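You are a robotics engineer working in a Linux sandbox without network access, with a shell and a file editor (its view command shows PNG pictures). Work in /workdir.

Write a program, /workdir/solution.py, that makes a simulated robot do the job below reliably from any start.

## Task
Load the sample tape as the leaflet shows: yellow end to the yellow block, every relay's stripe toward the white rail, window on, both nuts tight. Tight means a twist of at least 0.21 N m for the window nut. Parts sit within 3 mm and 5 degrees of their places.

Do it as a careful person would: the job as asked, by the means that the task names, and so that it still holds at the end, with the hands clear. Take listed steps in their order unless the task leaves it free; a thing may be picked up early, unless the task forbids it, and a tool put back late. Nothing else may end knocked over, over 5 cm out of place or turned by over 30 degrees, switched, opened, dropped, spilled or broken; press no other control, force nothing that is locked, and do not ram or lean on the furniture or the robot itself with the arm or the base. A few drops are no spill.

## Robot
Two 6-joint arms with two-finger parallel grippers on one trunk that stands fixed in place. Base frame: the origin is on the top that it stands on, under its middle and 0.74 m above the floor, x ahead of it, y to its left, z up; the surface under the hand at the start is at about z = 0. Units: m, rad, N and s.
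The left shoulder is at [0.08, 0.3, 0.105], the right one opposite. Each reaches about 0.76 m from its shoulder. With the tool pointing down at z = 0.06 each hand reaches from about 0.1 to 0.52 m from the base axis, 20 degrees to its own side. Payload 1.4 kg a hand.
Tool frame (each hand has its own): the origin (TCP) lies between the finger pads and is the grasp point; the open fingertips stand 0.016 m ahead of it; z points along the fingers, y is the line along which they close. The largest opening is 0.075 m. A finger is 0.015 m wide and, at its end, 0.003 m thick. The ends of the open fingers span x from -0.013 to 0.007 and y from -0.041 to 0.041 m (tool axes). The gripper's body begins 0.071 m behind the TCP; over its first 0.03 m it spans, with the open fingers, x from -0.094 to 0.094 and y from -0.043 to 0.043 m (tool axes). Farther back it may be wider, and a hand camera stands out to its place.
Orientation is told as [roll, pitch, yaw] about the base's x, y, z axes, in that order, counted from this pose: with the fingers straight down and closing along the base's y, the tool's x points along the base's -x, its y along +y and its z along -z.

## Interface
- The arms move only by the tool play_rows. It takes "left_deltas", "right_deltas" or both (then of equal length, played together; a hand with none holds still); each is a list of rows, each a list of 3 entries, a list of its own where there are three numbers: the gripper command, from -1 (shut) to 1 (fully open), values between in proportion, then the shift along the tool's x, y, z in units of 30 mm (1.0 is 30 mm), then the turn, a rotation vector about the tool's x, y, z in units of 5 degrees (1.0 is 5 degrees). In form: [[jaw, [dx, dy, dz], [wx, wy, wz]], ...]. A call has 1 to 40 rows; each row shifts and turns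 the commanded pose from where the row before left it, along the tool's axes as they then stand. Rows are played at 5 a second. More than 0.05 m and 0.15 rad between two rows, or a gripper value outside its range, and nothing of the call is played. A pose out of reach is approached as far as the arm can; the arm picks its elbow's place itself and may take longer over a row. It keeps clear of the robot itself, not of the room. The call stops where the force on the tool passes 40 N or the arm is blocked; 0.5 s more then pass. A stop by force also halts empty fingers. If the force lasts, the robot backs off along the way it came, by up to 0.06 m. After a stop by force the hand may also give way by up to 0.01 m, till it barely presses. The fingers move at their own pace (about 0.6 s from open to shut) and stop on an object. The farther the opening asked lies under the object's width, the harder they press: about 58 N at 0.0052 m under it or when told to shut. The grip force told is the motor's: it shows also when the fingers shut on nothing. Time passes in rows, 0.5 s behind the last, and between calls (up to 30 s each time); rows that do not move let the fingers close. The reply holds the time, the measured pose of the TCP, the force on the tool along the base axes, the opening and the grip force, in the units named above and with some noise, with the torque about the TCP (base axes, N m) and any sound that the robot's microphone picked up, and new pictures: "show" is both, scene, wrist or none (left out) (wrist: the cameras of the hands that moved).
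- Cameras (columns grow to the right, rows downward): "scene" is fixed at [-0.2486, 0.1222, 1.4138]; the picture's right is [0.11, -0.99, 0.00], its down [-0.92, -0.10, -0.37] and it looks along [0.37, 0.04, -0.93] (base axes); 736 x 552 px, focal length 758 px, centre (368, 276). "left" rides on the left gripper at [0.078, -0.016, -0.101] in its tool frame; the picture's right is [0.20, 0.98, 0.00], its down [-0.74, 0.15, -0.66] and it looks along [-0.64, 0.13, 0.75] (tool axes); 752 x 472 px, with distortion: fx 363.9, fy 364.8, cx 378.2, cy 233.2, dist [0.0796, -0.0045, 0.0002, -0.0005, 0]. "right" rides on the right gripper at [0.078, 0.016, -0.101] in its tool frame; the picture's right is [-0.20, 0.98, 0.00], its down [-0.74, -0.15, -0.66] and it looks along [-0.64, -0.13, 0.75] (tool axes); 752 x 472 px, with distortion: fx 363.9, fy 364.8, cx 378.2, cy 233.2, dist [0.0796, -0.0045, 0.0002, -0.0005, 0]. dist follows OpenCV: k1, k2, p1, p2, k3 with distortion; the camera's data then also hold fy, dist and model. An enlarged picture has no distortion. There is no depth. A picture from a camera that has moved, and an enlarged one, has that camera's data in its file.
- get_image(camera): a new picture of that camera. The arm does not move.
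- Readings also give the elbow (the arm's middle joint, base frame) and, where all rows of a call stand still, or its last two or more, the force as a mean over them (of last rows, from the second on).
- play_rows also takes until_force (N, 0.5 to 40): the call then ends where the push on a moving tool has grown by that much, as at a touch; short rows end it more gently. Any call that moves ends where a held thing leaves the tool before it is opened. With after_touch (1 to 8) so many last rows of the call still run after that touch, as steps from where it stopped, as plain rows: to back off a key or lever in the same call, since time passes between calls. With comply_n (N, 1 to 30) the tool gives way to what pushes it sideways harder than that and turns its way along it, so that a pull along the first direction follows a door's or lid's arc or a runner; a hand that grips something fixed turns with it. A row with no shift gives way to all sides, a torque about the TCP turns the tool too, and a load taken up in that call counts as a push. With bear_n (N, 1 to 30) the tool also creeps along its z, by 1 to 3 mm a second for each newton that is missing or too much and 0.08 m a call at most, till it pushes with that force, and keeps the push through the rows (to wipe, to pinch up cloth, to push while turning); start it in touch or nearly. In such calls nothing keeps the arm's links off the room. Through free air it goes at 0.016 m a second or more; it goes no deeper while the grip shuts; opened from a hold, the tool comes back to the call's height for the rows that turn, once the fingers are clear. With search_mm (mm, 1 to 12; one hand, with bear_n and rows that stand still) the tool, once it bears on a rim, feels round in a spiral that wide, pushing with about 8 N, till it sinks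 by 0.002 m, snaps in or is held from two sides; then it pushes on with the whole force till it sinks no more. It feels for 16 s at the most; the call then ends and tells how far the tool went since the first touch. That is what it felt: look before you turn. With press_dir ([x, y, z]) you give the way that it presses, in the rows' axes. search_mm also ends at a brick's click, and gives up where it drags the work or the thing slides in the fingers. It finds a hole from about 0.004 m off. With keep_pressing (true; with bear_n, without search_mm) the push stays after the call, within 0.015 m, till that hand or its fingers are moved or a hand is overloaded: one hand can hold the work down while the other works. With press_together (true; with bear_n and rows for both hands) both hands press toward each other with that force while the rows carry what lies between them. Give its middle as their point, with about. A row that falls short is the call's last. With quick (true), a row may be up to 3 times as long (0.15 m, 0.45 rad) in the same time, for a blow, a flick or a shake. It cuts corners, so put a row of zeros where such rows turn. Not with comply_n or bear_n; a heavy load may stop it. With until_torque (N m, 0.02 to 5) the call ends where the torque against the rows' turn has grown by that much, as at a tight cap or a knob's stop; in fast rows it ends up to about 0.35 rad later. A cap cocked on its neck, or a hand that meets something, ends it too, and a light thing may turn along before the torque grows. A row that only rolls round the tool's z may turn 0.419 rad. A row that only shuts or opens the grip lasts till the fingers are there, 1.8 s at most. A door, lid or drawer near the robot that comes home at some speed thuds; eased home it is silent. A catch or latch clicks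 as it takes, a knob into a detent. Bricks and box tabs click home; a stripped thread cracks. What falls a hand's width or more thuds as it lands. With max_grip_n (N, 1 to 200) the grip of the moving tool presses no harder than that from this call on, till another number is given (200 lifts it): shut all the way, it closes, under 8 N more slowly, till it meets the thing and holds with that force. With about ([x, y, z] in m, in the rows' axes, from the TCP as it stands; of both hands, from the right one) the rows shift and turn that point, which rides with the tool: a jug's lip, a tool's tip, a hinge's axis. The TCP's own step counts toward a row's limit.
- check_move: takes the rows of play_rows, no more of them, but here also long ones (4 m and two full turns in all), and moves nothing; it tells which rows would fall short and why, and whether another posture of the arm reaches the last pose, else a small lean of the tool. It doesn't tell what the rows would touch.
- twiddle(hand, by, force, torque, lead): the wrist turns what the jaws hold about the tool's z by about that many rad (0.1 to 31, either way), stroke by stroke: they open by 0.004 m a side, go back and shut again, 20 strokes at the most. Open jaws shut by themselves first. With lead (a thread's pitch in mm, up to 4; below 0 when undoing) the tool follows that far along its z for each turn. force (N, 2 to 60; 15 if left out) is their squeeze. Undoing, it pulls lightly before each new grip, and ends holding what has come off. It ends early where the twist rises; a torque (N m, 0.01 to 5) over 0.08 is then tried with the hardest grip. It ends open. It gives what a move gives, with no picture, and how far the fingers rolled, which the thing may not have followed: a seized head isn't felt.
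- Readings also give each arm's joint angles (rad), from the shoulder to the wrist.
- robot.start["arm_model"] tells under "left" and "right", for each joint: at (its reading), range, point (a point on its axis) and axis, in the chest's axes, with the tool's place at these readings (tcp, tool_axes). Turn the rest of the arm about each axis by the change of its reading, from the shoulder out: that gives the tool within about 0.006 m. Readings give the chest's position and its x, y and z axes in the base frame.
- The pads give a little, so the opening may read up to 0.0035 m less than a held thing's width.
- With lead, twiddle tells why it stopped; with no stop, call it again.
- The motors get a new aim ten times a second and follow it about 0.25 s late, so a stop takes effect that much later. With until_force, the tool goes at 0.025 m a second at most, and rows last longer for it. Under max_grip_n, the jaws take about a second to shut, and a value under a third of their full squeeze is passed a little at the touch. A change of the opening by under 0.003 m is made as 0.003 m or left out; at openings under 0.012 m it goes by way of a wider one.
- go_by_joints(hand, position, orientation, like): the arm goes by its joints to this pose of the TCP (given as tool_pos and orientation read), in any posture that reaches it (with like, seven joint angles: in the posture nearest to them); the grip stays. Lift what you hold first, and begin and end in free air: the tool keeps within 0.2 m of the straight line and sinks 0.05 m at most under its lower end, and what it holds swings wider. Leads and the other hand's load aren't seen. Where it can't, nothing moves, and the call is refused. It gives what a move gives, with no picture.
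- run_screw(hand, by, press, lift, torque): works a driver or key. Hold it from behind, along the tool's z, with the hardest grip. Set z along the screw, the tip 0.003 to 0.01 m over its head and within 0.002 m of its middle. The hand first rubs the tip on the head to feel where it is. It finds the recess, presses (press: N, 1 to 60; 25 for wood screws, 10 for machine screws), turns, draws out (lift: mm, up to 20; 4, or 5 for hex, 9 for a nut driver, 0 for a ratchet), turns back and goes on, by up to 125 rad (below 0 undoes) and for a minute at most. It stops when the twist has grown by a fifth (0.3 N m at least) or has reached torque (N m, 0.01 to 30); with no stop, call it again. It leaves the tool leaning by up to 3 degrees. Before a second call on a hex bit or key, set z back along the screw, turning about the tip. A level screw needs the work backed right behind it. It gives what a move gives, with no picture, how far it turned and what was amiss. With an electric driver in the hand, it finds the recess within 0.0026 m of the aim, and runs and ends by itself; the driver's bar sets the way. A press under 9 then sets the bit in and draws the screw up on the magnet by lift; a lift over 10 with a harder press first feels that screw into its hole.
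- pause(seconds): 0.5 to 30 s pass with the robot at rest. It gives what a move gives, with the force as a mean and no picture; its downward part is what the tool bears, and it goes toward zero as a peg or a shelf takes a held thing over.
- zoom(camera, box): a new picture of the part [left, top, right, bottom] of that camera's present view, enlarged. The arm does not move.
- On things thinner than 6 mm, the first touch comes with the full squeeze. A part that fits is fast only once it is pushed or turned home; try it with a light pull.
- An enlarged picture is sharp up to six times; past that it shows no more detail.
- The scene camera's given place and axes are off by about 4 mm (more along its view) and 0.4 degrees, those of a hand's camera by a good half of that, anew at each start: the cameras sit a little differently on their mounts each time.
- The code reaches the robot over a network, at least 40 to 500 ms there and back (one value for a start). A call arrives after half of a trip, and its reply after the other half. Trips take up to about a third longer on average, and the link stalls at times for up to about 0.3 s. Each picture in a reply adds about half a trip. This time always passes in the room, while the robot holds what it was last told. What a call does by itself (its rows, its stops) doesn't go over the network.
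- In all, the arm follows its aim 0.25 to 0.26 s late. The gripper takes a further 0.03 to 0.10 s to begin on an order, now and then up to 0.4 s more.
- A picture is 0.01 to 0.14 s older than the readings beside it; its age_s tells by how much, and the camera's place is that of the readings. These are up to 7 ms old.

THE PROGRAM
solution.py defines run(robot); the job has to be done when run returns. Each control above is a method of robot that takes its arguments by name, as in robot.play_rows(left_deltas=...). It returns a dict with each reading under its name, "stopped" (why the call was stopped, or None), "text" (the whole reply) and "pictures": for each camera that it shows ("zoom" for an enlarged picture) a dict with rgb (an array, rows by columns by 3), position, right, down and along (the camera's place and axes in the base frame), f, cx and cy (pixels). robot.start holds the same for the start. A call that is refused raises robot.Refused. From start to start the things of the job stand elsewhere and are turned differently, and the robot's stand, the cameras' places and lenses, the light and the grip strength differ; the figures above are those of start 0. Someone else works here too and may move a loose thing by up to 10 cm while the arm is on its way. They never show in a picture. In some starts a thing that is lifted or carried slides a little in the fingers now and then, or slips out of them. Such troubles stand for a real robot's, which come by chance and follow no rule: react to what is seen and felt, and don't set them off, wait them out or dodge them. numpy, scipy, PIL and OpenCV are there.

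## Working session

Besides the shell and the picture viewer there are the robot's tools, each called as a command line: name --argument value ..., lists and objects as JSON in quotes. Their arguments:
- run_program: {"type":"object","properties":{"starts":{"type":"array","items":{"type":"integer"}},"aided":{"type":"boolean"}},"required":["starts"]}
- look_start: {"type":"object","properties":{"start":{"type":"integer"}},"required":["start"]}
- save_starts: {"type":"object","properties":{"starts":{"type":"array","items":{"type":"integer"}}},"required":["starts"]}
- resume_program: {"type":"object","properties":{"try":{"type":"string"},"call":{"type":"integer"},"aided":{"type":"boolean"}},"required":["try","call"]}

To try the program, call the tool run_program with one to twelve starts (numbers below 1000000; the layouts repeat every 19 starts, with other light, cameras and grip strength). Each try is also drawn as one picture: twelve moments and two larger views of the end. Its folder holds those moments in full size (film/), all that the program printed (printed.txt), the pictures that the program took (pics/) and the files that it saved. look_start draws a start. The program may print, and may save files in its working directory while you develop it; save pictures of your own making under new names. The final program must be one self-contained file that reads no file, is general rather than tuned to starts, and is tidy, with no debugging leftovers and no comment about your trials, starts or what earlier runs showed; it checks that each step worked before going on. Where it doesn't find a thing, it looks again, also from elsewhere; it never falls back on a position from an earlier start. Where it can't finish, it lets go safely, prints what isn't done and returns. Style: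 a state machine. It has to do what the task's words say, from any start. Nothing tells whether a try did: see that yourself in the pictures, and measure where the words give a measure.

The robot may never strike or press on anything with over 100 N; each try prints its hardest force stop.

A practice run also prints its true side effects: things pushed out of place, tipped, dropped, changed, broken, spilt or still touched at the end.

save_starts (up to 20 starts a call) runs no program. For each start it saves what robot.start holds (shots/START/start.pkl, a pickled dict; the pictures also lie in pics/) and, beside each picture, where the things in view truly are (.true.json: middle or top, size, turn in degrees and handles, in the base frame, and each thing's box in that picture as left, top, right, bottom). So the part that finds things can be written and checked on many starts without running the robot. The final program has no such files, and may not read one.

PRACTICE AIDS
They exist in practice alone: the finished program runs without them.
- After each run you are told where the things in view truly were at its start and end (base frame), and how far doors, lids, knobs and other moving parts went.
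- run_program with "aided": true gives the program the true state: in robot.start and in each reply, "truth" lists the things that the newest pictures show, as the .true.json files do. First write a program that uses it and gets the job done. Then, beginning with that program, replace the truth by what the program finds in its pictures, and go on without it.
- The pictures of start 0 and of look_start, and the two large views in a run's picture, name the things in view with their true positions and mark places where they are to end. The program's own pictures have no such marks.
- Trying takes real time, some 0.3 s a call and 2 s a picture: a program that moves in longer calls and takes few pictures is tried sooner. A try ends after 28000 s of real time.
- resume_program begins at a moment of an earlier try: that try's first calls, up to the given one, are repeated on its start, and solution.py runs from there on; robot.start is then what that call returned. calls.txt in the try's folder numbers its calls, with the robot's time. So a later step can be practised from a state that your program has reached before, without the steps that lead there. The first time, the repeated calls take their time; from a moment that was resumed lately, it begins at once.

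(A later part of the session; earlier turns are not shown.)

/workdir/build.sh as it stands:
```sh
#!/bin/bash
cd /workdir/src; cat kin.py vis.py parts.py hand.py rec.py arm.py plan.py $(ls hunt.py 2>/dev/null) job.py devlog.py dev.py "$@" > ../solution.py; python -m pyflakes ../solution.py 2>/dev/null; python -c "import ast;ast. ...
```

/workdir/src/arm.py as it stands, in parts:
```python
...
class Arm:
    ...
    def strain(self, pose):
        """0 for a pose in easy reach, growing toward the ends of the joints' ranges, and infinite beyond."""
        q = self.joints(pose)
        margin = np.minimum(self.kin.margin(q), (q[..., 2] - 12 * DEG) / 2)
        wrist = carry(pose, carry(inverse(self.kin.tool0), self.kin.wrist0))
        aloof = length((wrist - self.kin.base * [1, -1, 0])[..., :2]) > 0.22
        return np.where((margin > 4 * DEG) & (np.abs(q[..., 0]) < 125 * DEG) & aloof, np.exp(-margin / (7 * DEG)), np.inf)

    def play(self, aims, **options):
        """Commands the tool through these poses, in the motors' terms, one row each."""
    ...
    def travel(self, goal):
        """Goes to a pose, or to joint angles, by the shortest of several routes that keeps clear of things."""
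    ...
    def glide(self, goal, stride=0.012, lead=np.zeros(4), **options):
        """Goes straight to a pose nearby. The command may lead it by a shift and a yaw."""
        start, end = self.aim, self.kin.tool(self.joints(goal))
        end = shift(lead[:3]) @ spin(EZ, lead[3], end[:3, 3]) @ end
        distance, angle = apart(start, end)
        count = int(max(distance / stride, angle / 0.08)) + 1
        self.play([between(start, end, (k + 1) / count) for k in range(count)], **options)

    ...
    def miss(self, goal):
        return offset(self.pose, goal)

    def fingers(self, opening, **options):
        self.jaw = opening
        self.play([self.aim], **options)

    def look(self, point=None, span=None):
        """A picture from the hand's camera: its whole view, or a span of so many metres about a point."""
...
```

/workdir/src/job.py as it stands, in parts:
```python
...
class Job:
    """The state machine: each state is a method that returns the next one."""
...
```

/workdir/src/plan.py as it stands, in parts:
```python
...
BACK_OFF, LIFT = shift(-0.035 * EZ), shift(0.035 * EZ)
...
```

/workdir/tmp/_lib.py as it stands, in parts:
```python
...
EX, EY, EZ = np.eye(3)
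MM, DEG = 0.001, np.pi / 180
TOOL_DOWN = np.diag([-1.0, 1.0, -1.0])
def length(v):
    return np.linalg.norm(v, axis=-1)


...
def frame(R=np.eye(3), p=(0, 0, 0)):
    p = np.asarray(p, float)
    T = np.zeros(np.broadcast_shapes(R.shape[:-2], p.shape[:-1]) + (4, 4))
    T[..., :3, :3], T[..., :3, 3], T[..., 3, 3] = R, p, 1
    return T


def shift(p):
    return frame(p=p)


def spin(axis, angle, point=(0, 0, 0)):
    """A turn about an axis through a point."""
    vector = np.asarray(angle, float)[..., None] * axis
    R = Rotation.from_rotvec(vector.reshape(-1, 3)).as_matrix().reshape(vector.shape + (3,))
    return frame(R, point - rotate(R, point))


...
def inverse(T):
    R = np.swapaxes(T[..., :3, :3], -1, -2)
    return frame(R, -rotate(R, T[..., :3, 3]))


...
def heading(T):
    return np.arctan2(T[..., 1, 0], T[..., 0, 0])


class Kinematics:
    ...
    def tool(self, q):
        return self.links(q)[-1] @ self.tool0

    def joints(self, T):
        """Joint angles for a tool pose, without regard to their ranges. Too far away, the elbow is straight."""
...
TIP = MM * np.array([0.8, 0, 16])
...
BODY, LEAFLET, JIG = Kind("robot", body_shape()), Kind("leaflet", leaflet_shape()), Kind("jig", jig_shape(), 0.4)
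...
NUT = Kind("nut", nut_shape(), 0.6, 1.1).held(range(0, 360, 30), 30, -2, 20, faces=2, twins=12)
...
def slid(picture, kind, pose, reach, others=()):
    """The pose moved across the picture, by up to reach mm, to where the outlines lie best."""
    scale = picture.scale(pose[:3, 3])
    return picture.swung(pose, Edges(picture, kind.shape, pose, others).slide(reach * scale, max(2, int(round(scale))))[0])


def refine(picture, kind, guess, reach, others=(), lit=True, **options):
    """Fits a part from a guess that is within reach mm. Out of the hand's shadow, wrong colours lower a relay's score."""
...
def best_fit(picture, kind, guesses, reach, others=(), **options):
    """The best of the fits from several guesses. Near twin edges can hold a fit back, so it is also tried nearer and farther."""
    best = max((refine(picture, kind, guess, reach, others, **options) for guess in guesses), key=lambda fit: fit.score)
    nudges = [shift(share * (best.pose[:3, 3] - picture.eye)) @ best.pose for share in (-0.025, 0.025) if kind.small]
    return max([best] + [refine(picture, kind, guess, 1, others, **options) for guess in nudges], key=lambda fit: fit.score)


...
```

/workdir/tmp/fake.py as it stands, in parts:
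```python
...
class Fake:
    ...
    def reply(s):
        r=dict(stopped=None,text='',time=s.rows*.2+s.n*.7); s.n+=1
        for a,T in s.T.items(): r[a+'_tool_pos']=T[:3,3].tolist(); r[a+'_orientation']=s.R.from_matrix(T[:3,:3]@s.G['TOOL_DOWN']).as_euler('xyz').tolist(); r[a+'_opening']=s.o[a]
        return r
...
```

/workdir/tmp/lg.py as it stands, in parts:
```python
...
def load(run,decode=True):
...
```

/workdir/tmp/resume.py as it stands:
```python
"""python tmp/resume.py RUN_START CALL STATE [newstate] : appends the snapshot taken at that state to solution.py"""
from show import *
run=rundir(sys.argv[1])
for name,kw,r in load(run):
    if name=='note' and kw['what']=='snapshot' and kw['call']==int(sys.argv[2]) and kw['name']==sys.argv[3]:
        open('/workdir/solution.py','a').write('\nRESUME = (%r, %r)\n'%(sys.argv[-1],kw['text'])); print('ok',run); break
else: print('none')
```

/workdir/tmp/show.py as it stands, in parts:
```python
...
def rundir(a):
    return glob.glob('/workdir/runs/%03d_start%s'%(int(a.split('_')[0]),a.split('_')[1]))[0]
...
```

```bash
cd /workdir && cat > src/x3.py <<'E'
def tighten(self):
    arm, nut = self.arm, self.thing
    stud = self.jig.pose @ shift(self.seat.place * [1, 1, 0] + 0.053 * EZ)
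    yaws = np.arange(-270, 271, 5) * DEG + heading(arm.pose) - heading(stud) - np.pi
    poses = stud @ spin(EZ, yaws) @ frame(TOOL_DOWN) @ shift(-TIP)
    q = arm.joints(poses)
    ok = (arm.strain(poses) < 0.5) & (arm.strain(LIFT @ poses) < 0.6)
    runs = np.split(np.arange(len(yaws)), np.flatnonzero(~ok))
    best = max(runs, key=len)[1:]
    stroke = poses[best[::-1]]
    print("stroke", len(stroke) * 5, "deg")
    arm.jaw = 0.046
    arm.travel(LIFT @ stroke[0])
    arm.glide(stroke[0])
    def path(ps): return arm.kin.tool(arm.joints(ps))
    def tz(): return arm.reply[arm.side + "_wrist_torque"][2]
    def height():
        p = arm.look(nut.place, 0.1)
        f = best_fit(p, NUT, [slid(p, NUT, shift(h * EZ) @ nut.pose, 5) for h in (0, 0.005, 0.01)], 2)
        j = refine(p, JIG, self.jig.pose, 3, [nut], slack=(2 * MM, 2 * MM, 2 * MM, 0.2 * DEG, 0.2 * DEG, DEG))
        t = [t["centre"] for t in self.robot.truth if t["name"] == "window nut" and length(np.array(t["centre"]) - nut.place) < 0.03]
        return (inverse(j.pose) @ f.pose)[:3, 3].round(4), round(f.score, 2), t
    for k in range(25):
        arm.fingers(0.0, max_grip_n=10)
        o = arm.opening
        try:
            arm.play(path(stroke), until_torque=0.15)
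        except Trouble as e:
            print(k, e, "torque", tz(), "yaw", heading(inverse(stroke[0]) @ arm.pose) / DEG)
            break
        t = tz()
        arm.jaw = 0.046
        arm.play([arm.aim, *path(stroke[::-1])])
        print(k, "open %.1f torque %.2f" % (o * 1000, t), (arm.miss(stroke[0])[:3] * 1000).round(1), height() if k % 2 == 0 else "", self.robot.time)
    arm.fingers(0.046)
    print(height())
    arm.travel(stroke[0])
    arm.fingers(0.0, max_grip_n=200)
    y0 = arm.pose; a0 = arm.aim
    for k in range(1, 24):
        arm.play([a0 @ spin(EZ, k * (1 if k < 12 else 2) * DEG)])
        print(k, "turn %.1f" % (heading(inverse(y0) @ arm.pose) / DEG), "cmd %.1f" % (heading(inverse(a0) @ arm.aim) / DEG), "tz", tz(), arm.reply[arm.side + "_contact_force"], [l for l in arm.reply["text"].split("\n") if "ound" in l or "crack" in l])
    arm.fingers(0.046)
    print(height())
    arm.glide(LIFT @ arm.pose)
Job.tighten = tighten
E
./build.sh x3.py; (cd tmp; python resume.py 15_0 262 tighten); tail -3 runs/015_start0/calls.txt
```

```text
ok /workdir/runs/015_start0
260 352.9 s play_rows
261 354.1 s play_rows
262 354.2 s zoom
```

resume_program --try "015_start0" --call 262 --aided true

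```text
start 0: the program ran to its end; ended at 654 s after 90 calls; force stops 0; side effects: none; picture: runs/016_start0/film.png
truly, at the start (base frame, m): tape jig middle [0.289, 0.244, 0.029], turned -88.0 degrees; carrier strip middle [0.194, 0.507, 0.017], turned -171.0 degrees; relay middle [0.452, 0.246, 0.009], turned 6.0 degrees; relay middle [0.462, 0.1, 0.009], turned 103.0 degrees; relay middle [0.409, -0.258, 0.009], turned -9.0 degrees; relay middle [0.297, -0.176, 0.017], turned -4.0 degrees; relay middle [0.224, 0.07, 0.014], turned -2.0 degrees; relay middle [0.363, -0.042, 0.017], turned -94.0 degrees; relay middle [0.365, -0.108, 0.017], turned -166.0 degrees; relay middle [0.471, -0.015, 0.017], turned 173.0 degrees; jig window middle [0.261, 0.612, 0.021], turned 7.0 degrees; window nut middle [0.464, 0.193, 0.009], turned 117.0 degrees; window nut middle [0.291, -0.296, 0.009], turned -154.0 degrees; leaflet middle [0.607, 0.222, 0.133], turned -91.0 degrees; relay kit board middle [0.354, -0.075, 0.004], turned -88.0 degrees; window kit board middle [0.351, 0.543, 0.004], turned -88.0 degrees
truly, at the end (base frame, m): tape jig middle [0.289, 0.244, 0.029], turned -88.0 degrees; carrier strip middle [0.289, 0.244, 0.027], turned -88.0 degrees; relay middle [0.286, 0.328, 0.027], turned -88.0 degrees; relay middle [0.289, 0.256, 0.027], turned -89.0 degrees; relay middle [0.409, -0.258, 0.009], turned -9.0 degrees; relay middle [0.297, -0.176, 0.017], turned -4.0 degrees; relay middle [0.292, 0.161, 0.027], turned -88.0 degrees; relay middle [0.363, -0.042, 0.017], turned -94.0 degrees; relay middle [0.365, -0.108, 0.017], turned -166.0 degrees; relay middle [0.471, -0.015, 0.017], turned 173.0 degrees; jig window middle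 [0.29, 0.244, 0.05], turned -88.0 degrees; window nut middle [0.286, 0.366, 0.051], turned -171.0 degrees; window nut middle [0.291, -0.296, 0.009], turned -154.0 degrees; window kit board middle [0.351, 0.543, 0.004], turned -88.0 degrees; leaflet middle [0.607, 0.222, 0.133], turned -91.0 degrees; relay kit board middle [0.354, -0.075, 0.004], turned -88.0 degrees
stroke 245 deg
0 open 28.6 torque 0.03 [-2.3 -1.  -0.1] (array([-0.1219,  0.0007,  0.0576]), np.float64(0.75), [[0.286, 0.366, 0.058]]) 386.8
1 open 28.4 torque 0.07 [-2.7 -1.2 -0. ]  413.3
2 open 28.9 torque 0.06 [-2.3  0.2 -0. ] (array([-0.1216,  0.0009,  0.0565]), np.float64(0.75), [[0.286, 0.366, 0.057]]) 439.2
3 open 28.6 torque 0.07 [-2.8 -0.7  0.4]  465.2
4 open 28.6 torque 0.03 [-2.3 -0.8 -0. ] (array([-0.1217,  0.0008,  0.0551]), np.float64(0.8), [[0.286, 0.366, 0.055]]) 490.2
5 open 28.6 torque 0.06 [-2.2  0.1  0.7]  516.5
6 open 28.9 torque 0.03 [-1.1 -0.3  0.1] (array([-0.1215,  0.0015,  0.0544]), np.float64(0.82), [[0.286, 0.366, 0.053]]) 540.8
7 open 28.6 torque 0.02 [-1.5  0.2 -0. ]  565.8
8 open 28.4 torque 0.03 [-2.  -0.2  0.2] (array([-0.1217,  0.001 ,  0.0515]), np.float64(0.81), [[0.286, 0.366, 0.052]]) 592.6
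9 open 28.9 torque 0.07 [-1.9  0.6  0.2]  624.2
10 the left arm stopped: stopped in row 4 (left hand): the torque grew by the amount asked; the commanded pose is now the measured one torque -0.03 yaw 5.643955613707627
(array([-0.1218,  0.0005,  0.0518]), np.float64(0.81), [[0.286, 0.366, 0.052]])
1 turn 0.0 cmd 1.0 tz 0.04 [0.9, -0.2, -0.2] []
2 turn 0.2 cmd 2.0 tz 0.15 [0.4, -0.9, -0.8] []
3 turn 1.0 cmd 3.0 tz 0.15 [0.4, 0.3, 0.3] []
4 turn 1.7 cmd 4.0 tz 0.17 [-0.2, 0.2, -0.5] []
5 turn 2.8 cmd 5.0 tz 0.17 [0.4, -0.7, 0.9] []
6 turn 3.7 cmd 6.0 tz 0.19 [0.8, -1.5, 0.4] []
7 turn 4.4 cmd 7.0 tz 0.24 [1.7, 0.1, 0.4] []
8 turn 5.5 cmd 8.0 tz 0.23 [0.0, -1.1, 0.0] []
9 turn 6.5 cmd 9.0 tz 0.22 [-0.3, 0.0, 0.3] []
10 turn 7.4 cmd 10.0 tz 0.32 [0.2, -2.2, -1.0] []
11 turn 8.0 cmd 11.0 tz 0.3 [-1.1, -1.7, 0.4] []
12 turn 19.8 cmd 24.0 tz 0.56 [1.2, -1.4, 0.0] []
13 turn 21.9 cmd 26.0 tz 0.54 [0.0, -1.5, -0.1] []
14 turn 24.2 cmd 28.0 tz 0.57 [-0.8, -0.8, 0.0] []
15 turn 25.9 cmd 30.0 tz 0.59 [-1.1, -0.1, -0.2] []
16 turn 27.6 cmd 32.0 tz 0.45 [0.5, -1.3, 0.1] []
17 turn 29.4 cmd 34.0 tz 0.47 [1.2, -0.5, 1.1] []
18 turn 31.1 cmd 36.0 tz 0.44 [0.1, -0.8, -0.7] []
19 turn 33.0 cmd 38.0 tz 0.57 [0.5, 0.7, 0.0] []
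20 turn 34.9 cmd 40.0 tz 0.63 [-2.3, -1.6, -0.2] []
21 turn 37.4 cmd 42.0 tz 0.45 [0.1, -0.4, -0.3] []
22 turn 39.3 cmd 44.0 tz 0.38 [-0.1, 0.2, 0.1] []
23 turn 41.8 cmd 46.0 tz 0.37 [-0.7, 0.2, -0.2] []
(array([-0.1212,  0.0005,  0.0525]), np.float64(0.9), [[0.286, 0.366, 0.051]])
```

```bash
cd /workdir/tmp && python - <<'E'
from show import *
n=0
for name,kw,r in load(rundir('16_0')):
    if name not in('note','start'):
        n+=1
        if r.get('pictures'): print(n,[(t['centre'],t['yaw'],t.get('tilt')) for t in r['truth'] if t['name']=='window nut' and t['centre'][2]>.03])
        elif n in(1,2,3,4,5,6,7,8) or 58<n<67 or n>86: print(n,name,r['time'],r['left_opening'],r['left_grasp_force'],r['left_wrist_torque'],[l for l in r['text'].split('\n') if not l.startswith(('left_','right_','chest','time','truth','left joints'))])
E
```

```text
1 play_rows 360.1 0.0464 0.0 [-0.02, -0.01, 0.0] []
2 play_rows 361.4 0.0464 0.1 [0.0, 0.02, 0.02] []
3 play_rows 363.4 0.0286 6.6 [-0.01, 0.0, 0.01] []
4 play_rows 372.8 0.0286 7.2 [0.0, -0.05, 0.04] []
5 play_rows 375.2 0.0286 7.3 [-0.04, -0.05, 0.03] []
6 play_rows 384.0 0.0456 0.0 [0.03, 0.02, -0.02] []
7 play_rows 386.8 0.0456 0.1 [0.03, -0.02, 0.02] []
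8 [([0.286, 0.366, 0.058], -31.0, 0)]
19 [([0.286, 0.366, 0.057], -146.0, 0)]
30 [([0.286, 0.366, 0.055], 99.0, 0)]
41 [([0.286, 0.366, 0.053], -17.0, 0)]
52 [([0.286, 0.366, 0.052], -133.0, 0)]
59 play_rows 627.4 0.0286 12.2 [0.09, -0.01, -0.03] ['stopped in row 4 (left hand): the torque grew by the amount asked; the commanded pose is now the measured one']
60 play_rows 628.4 0.0456 0.0 [0.0, 0.02, -0.04] []
61 [([0.286, 0.366, 0.052], -151.0, 0)]
62 go_by_joints 629.5 0.0456 0.1 [-0.02, -0.02, 0.03] []
63 play_rows 630.5 0.0456 0.1 [0.02, -0.01, 0.01] []
64 play_rows 632.1 0.0278 57.9 [-0.05, 0.08, -0.01] []
65 play_rows 632.9 0.0278 58.2 [-0.05, 0.06, 0.04] []
66 play_rows 633.7 0.0278 58.0 [0.01, 0.03, 0.15] []
87 play_rows 651.1 0.0281 57.9 [-0.11, 0.3, 0.37] []
88 play_rows 652.1 0.0462 0.0 [-0.02, -0.03, 0.04] []
89 [([0.286, 0.366, 0.051], -171.0, 0)]
90 play_rows 653.6 0.0462 0.0 [-0.02, 0.02, 0.0] []
```

```bash
cd /workdir
cat tmp/ds.py; cat src/exp6.py | head -72; cat tmp/fake.py | head -50
```

```text
from lg import *
class R0:
    def __init__(s,start): s.start=start
def dataset(G,path):
    log=load(path); start=log[0][2]
    for c in start['pictures']: start['pictures'][c]=pic(start,c)
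    room=G['Room'](); arms={s:G['Arm'](R0(start),s,room) for s in('left','right')}
    stated={s:a.mount for s,a in arms.items()}
    D=dict(arms=arms,room=room,pics=[]); last=None
    for n,kw,r in log:
        if n=='note':
            if kw['what']=='mount': arms[kw['side']].mount=kw['mount']; D['mount'+kw['side']]=kw
            elif kw['what']=='calib': arms['left'].errors,arms['right'].errors=kw['errors']; D['calib']=kw
            elif kw['what']=='things': D['truth']=kw['seen']
            elif 'side' in kw: last=kw
        elif n=='zoom':
            P=G['Picture'](pic(r)); a=arms[last['side']]; P.arm=a; P.opening=last['opening']; P.q=a.kin.joints(P.pose@G['inverse'](stated[a.side])); P.note=last; P.tag=last['what']; D['pics'].append(P)
    for P in D['pics']: P.arm.register(P)
    return D
def shrink(G,P,k):
    Q=G['Picture'](dict(rgb=cv2.resize(P.rgb,None,fx=k,fy=k,interpolation=cv2.INTER_AREA),f=P.f*k,cx=(P.centre[0]+.5)*k,cy=(P.centre[1]+.5)*k,position=P.pose[:3,3],right=P.pose[:3,0],down=P.pose[:3,1],along=P.pose[:3,2]))
    Q.arm,Q.q,Q.opening,Q.note=P.arm,P.q,P.opening,P.note; P.arm.register(Q); return Q

KINDS = {"tape jig": JIG, "carrier strip": STRIP, "relay": RELAY, "jig window": WINDOW, "window nut": NUT, "leaflet": LEAFLET}
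def true_thing(t):
    k = KINDS[t["name"]]; c = np.array(t["centre"]); R = spin(EZ, t["yaw"] * DEG)
    off = {JIG: (0, 0, -c[2]), STRIP: (0, 0, -.0105), WINDOW: (0, 0, -.0125), LEAFLET: (0, -.0965, -c[2])}.get(k, (0, 0, 0))
    return Thing(k, shift(c) @ R @ shift(off))

def start_fit(P, S, T0, yaws=(-4, -2, 0, 2, 4), reach=70):
    best = None
    for yaw in yaws:
        T = T0 @ spin(EZ, yaw * DEG)
        sc, sh = slide(P, S, T, reach)
        f = Fit([P], S, swung(P, T, sh), reaches=(14, 10, 8, 6, 5, 4, 3, 2))
        if best is None or f.score > best.score: best = f
    return best

def run(robot):
    robot = Logged(robot)
    np.set_printoptions(precision=2, suppress=True, linewidth=160)
    room = Room(); arms = [Arm(robot, s, room) for s in ("left", "right")]
    seen = []
    def gather():
        for t in robot.truth:
            if t["name"] in KINDS and not any(o["name"] == t["name"] and length(np.array(o["centre"]) - t["centre"]) < 0.01 for o in seen):
                seen.append(t); room.things.append(true_thing(t))
    gather()
    def look(arm, tag, *a, **kw):
        robot.note(tag, side=arm.side, opening=arm.opening, **kw); p = arm.look(*a); gather(); return p
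    pics = []
    for arm in arms: arm.travel(PARKED)
    for arm in arms:
        mine = []
        for j1 in np.linspace(-81, 48, 6):
            arm.travel(DEG * np.array([j1, -16, 91, 80, 60, 109])); mine.append(look(arm, "surveyA"))
        for j1 in np.linspace(62, -60, 6):
            arm.travel(DEG * np.array([j1, -3, 83, 82, 108, -102])); mine.append(look(arm, "surveyB"))
        arm.travel(PARKED)
        f = arm.find_mount(mine[:6]); robot.note("mount", side=arm.side, mount=arm.mount, score=f.score)
        pics += mine
    jig = [t for t in room.things if t.kind is JIG][0]; J0 = jig.pose.copy()
    sightings = []
    def sight(p):
        if len(Edges(p, jig.shape, jig.pose).index) > 350:
            f = start_fit(p, jig.shape, jig.pose)
            robot.note("jigfit", score=f.score, count=f.count)
            if f.score > 0.45: sightings.append((p, f, inverse(p.pose) @ f.pose))
    for p in pics[:6] + pics[12:18]: sight(p)
    calibrate(arms, sightings, jig)
    for arm in arms:
        T, q, flat = arm.viewpoints(jig.place + 0.03 * EZ, (0.22, 0.3, 0.4))
        used = [pics[0].q]
        for k in range(5):
            far = np.min([length((q - u) * [1, 1, 1, 1.5, 1.5, 0.6]) for u in used], 0) - 3 * np.maximum(flat - 50 * DEG, 0)
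            i = np.argmax(far); used.append(q[i])
            arm.travel(q[i]); sight(look(arm, "cal"))
            res = calibrate(arms, sightings, jig)
        arm.travel(PARKED)
    robot.note("calib", errors=[a.errors for a in arms], jig=jig.pose, J0=J0, res=res)
    print("jig", twist(inverse(J0) @ jig.pose) * 1000, "res", res.std(0))
    for arm in arms:
        todo = [t for t in room.things if t.kind in (RELAY, NUT, STRIP, WINDOW) and (t.place[1] > 0) == (arm.side == "left")]
        for t in sorted(todo, key=lambda t: t.place[1]):
            big = t.kind in (STRIP, WINDOW)
            T, q, flat = arm.viewpoints(t.place, (0.26, 0.33) if big else (0.19, 0.23, 0.28))
            if not len(T): print("no view", t.kind.name, t.place); continue
            d = length(carry(T, arm.mount[:3, 3]) - t.place)
            i = np.argmin(np.abs(flat - 30 * DEG) * 2 + 0.4 * np.abs(q - arm.q).max(1) + 4 * d)
            try: arm.travel(q[i])
            except Trouble as e: print(e); continue
            look(arm, "inspect", t.place, 0.3 if big else 0.07, kind=t.kind.name, pose=t.pose, truth=seen[room.things.index(t) - 1])
        arm.travel(PARKED)
    robot.note("things", seen=seen)
"""Crude stand-in for the robot (no physics, black pictures) to catch crashes."""
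from lg import *
class Fake:
    Refused=type('Refused',(Exception,),{})
    def __init__(s,G,i):
        s.G=G; s.start=pickle.load(open(f'/workdir/shots/{i}/start.pkl','rb')); s.start['truth']=truth(i); s.n=0; s.rows=0
        from scipy.spatial.transform import Rotation as R; s.R=R
        s.T={a:G['frame'](R.from_euler('xyz',s.start[a+'_orientation']).as_matrix()@G['TOOL_DOWN'],s.start[a+'_tool_pos']) for a in('left','right')}
        s.M={a:G['inverse'](s.T[a])@G['camera_pose'](s.start['pictures'][a]) for a in s.T}; s.o={a:.075 for a in s.T}
    def reply(s):
        r=dict(stopped=None,text='',time=s.rows*.2+s.n*.7); s.n+=1
        for a,T in s.T.items(): r[a+'_tool_pos']=T[:3,3].tolist(); r[a+'_orientation']=s.R.from_matrix(T[:3,:3]@s.G['TOOL_DOWN']).as_euler('xyz').tolist(); r[a+'_opening']=s.o[a]
        return r
    def play_rows(s,**kw):
        for a in s.T:
            for j,d,w in kw.get(a+'_deltas',[]):
                d=np.array(d)*.03; w=np.radians(w)*5; assert np.linalg.norm(d)<=.05 and np.linalg.norm(w)<=.15,(d,w)
                s.T[a]=s.T[a]@s.G['untwist'](np.r_[d,w]); s.o[a]=(j+1)*.0375; s.rows+=1
        return s.reply()
    def go_by_joints(s,**kw): return s.reply()
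    def zoom(s,camera,box):
        C=s.T[camera]@s.M[camera]; k=752/(box[2]-box[0])
        return dict(pictures=dict(zoom=dict(rgb=np.zeros((472,752,3),np.uint8),position=C[:3,3],right=C[:3,0],down=C[:3,1],along=C[:3,2],f=370*k,cx=(378-box[0])*k,cy=(233-box[1])*k)))
```

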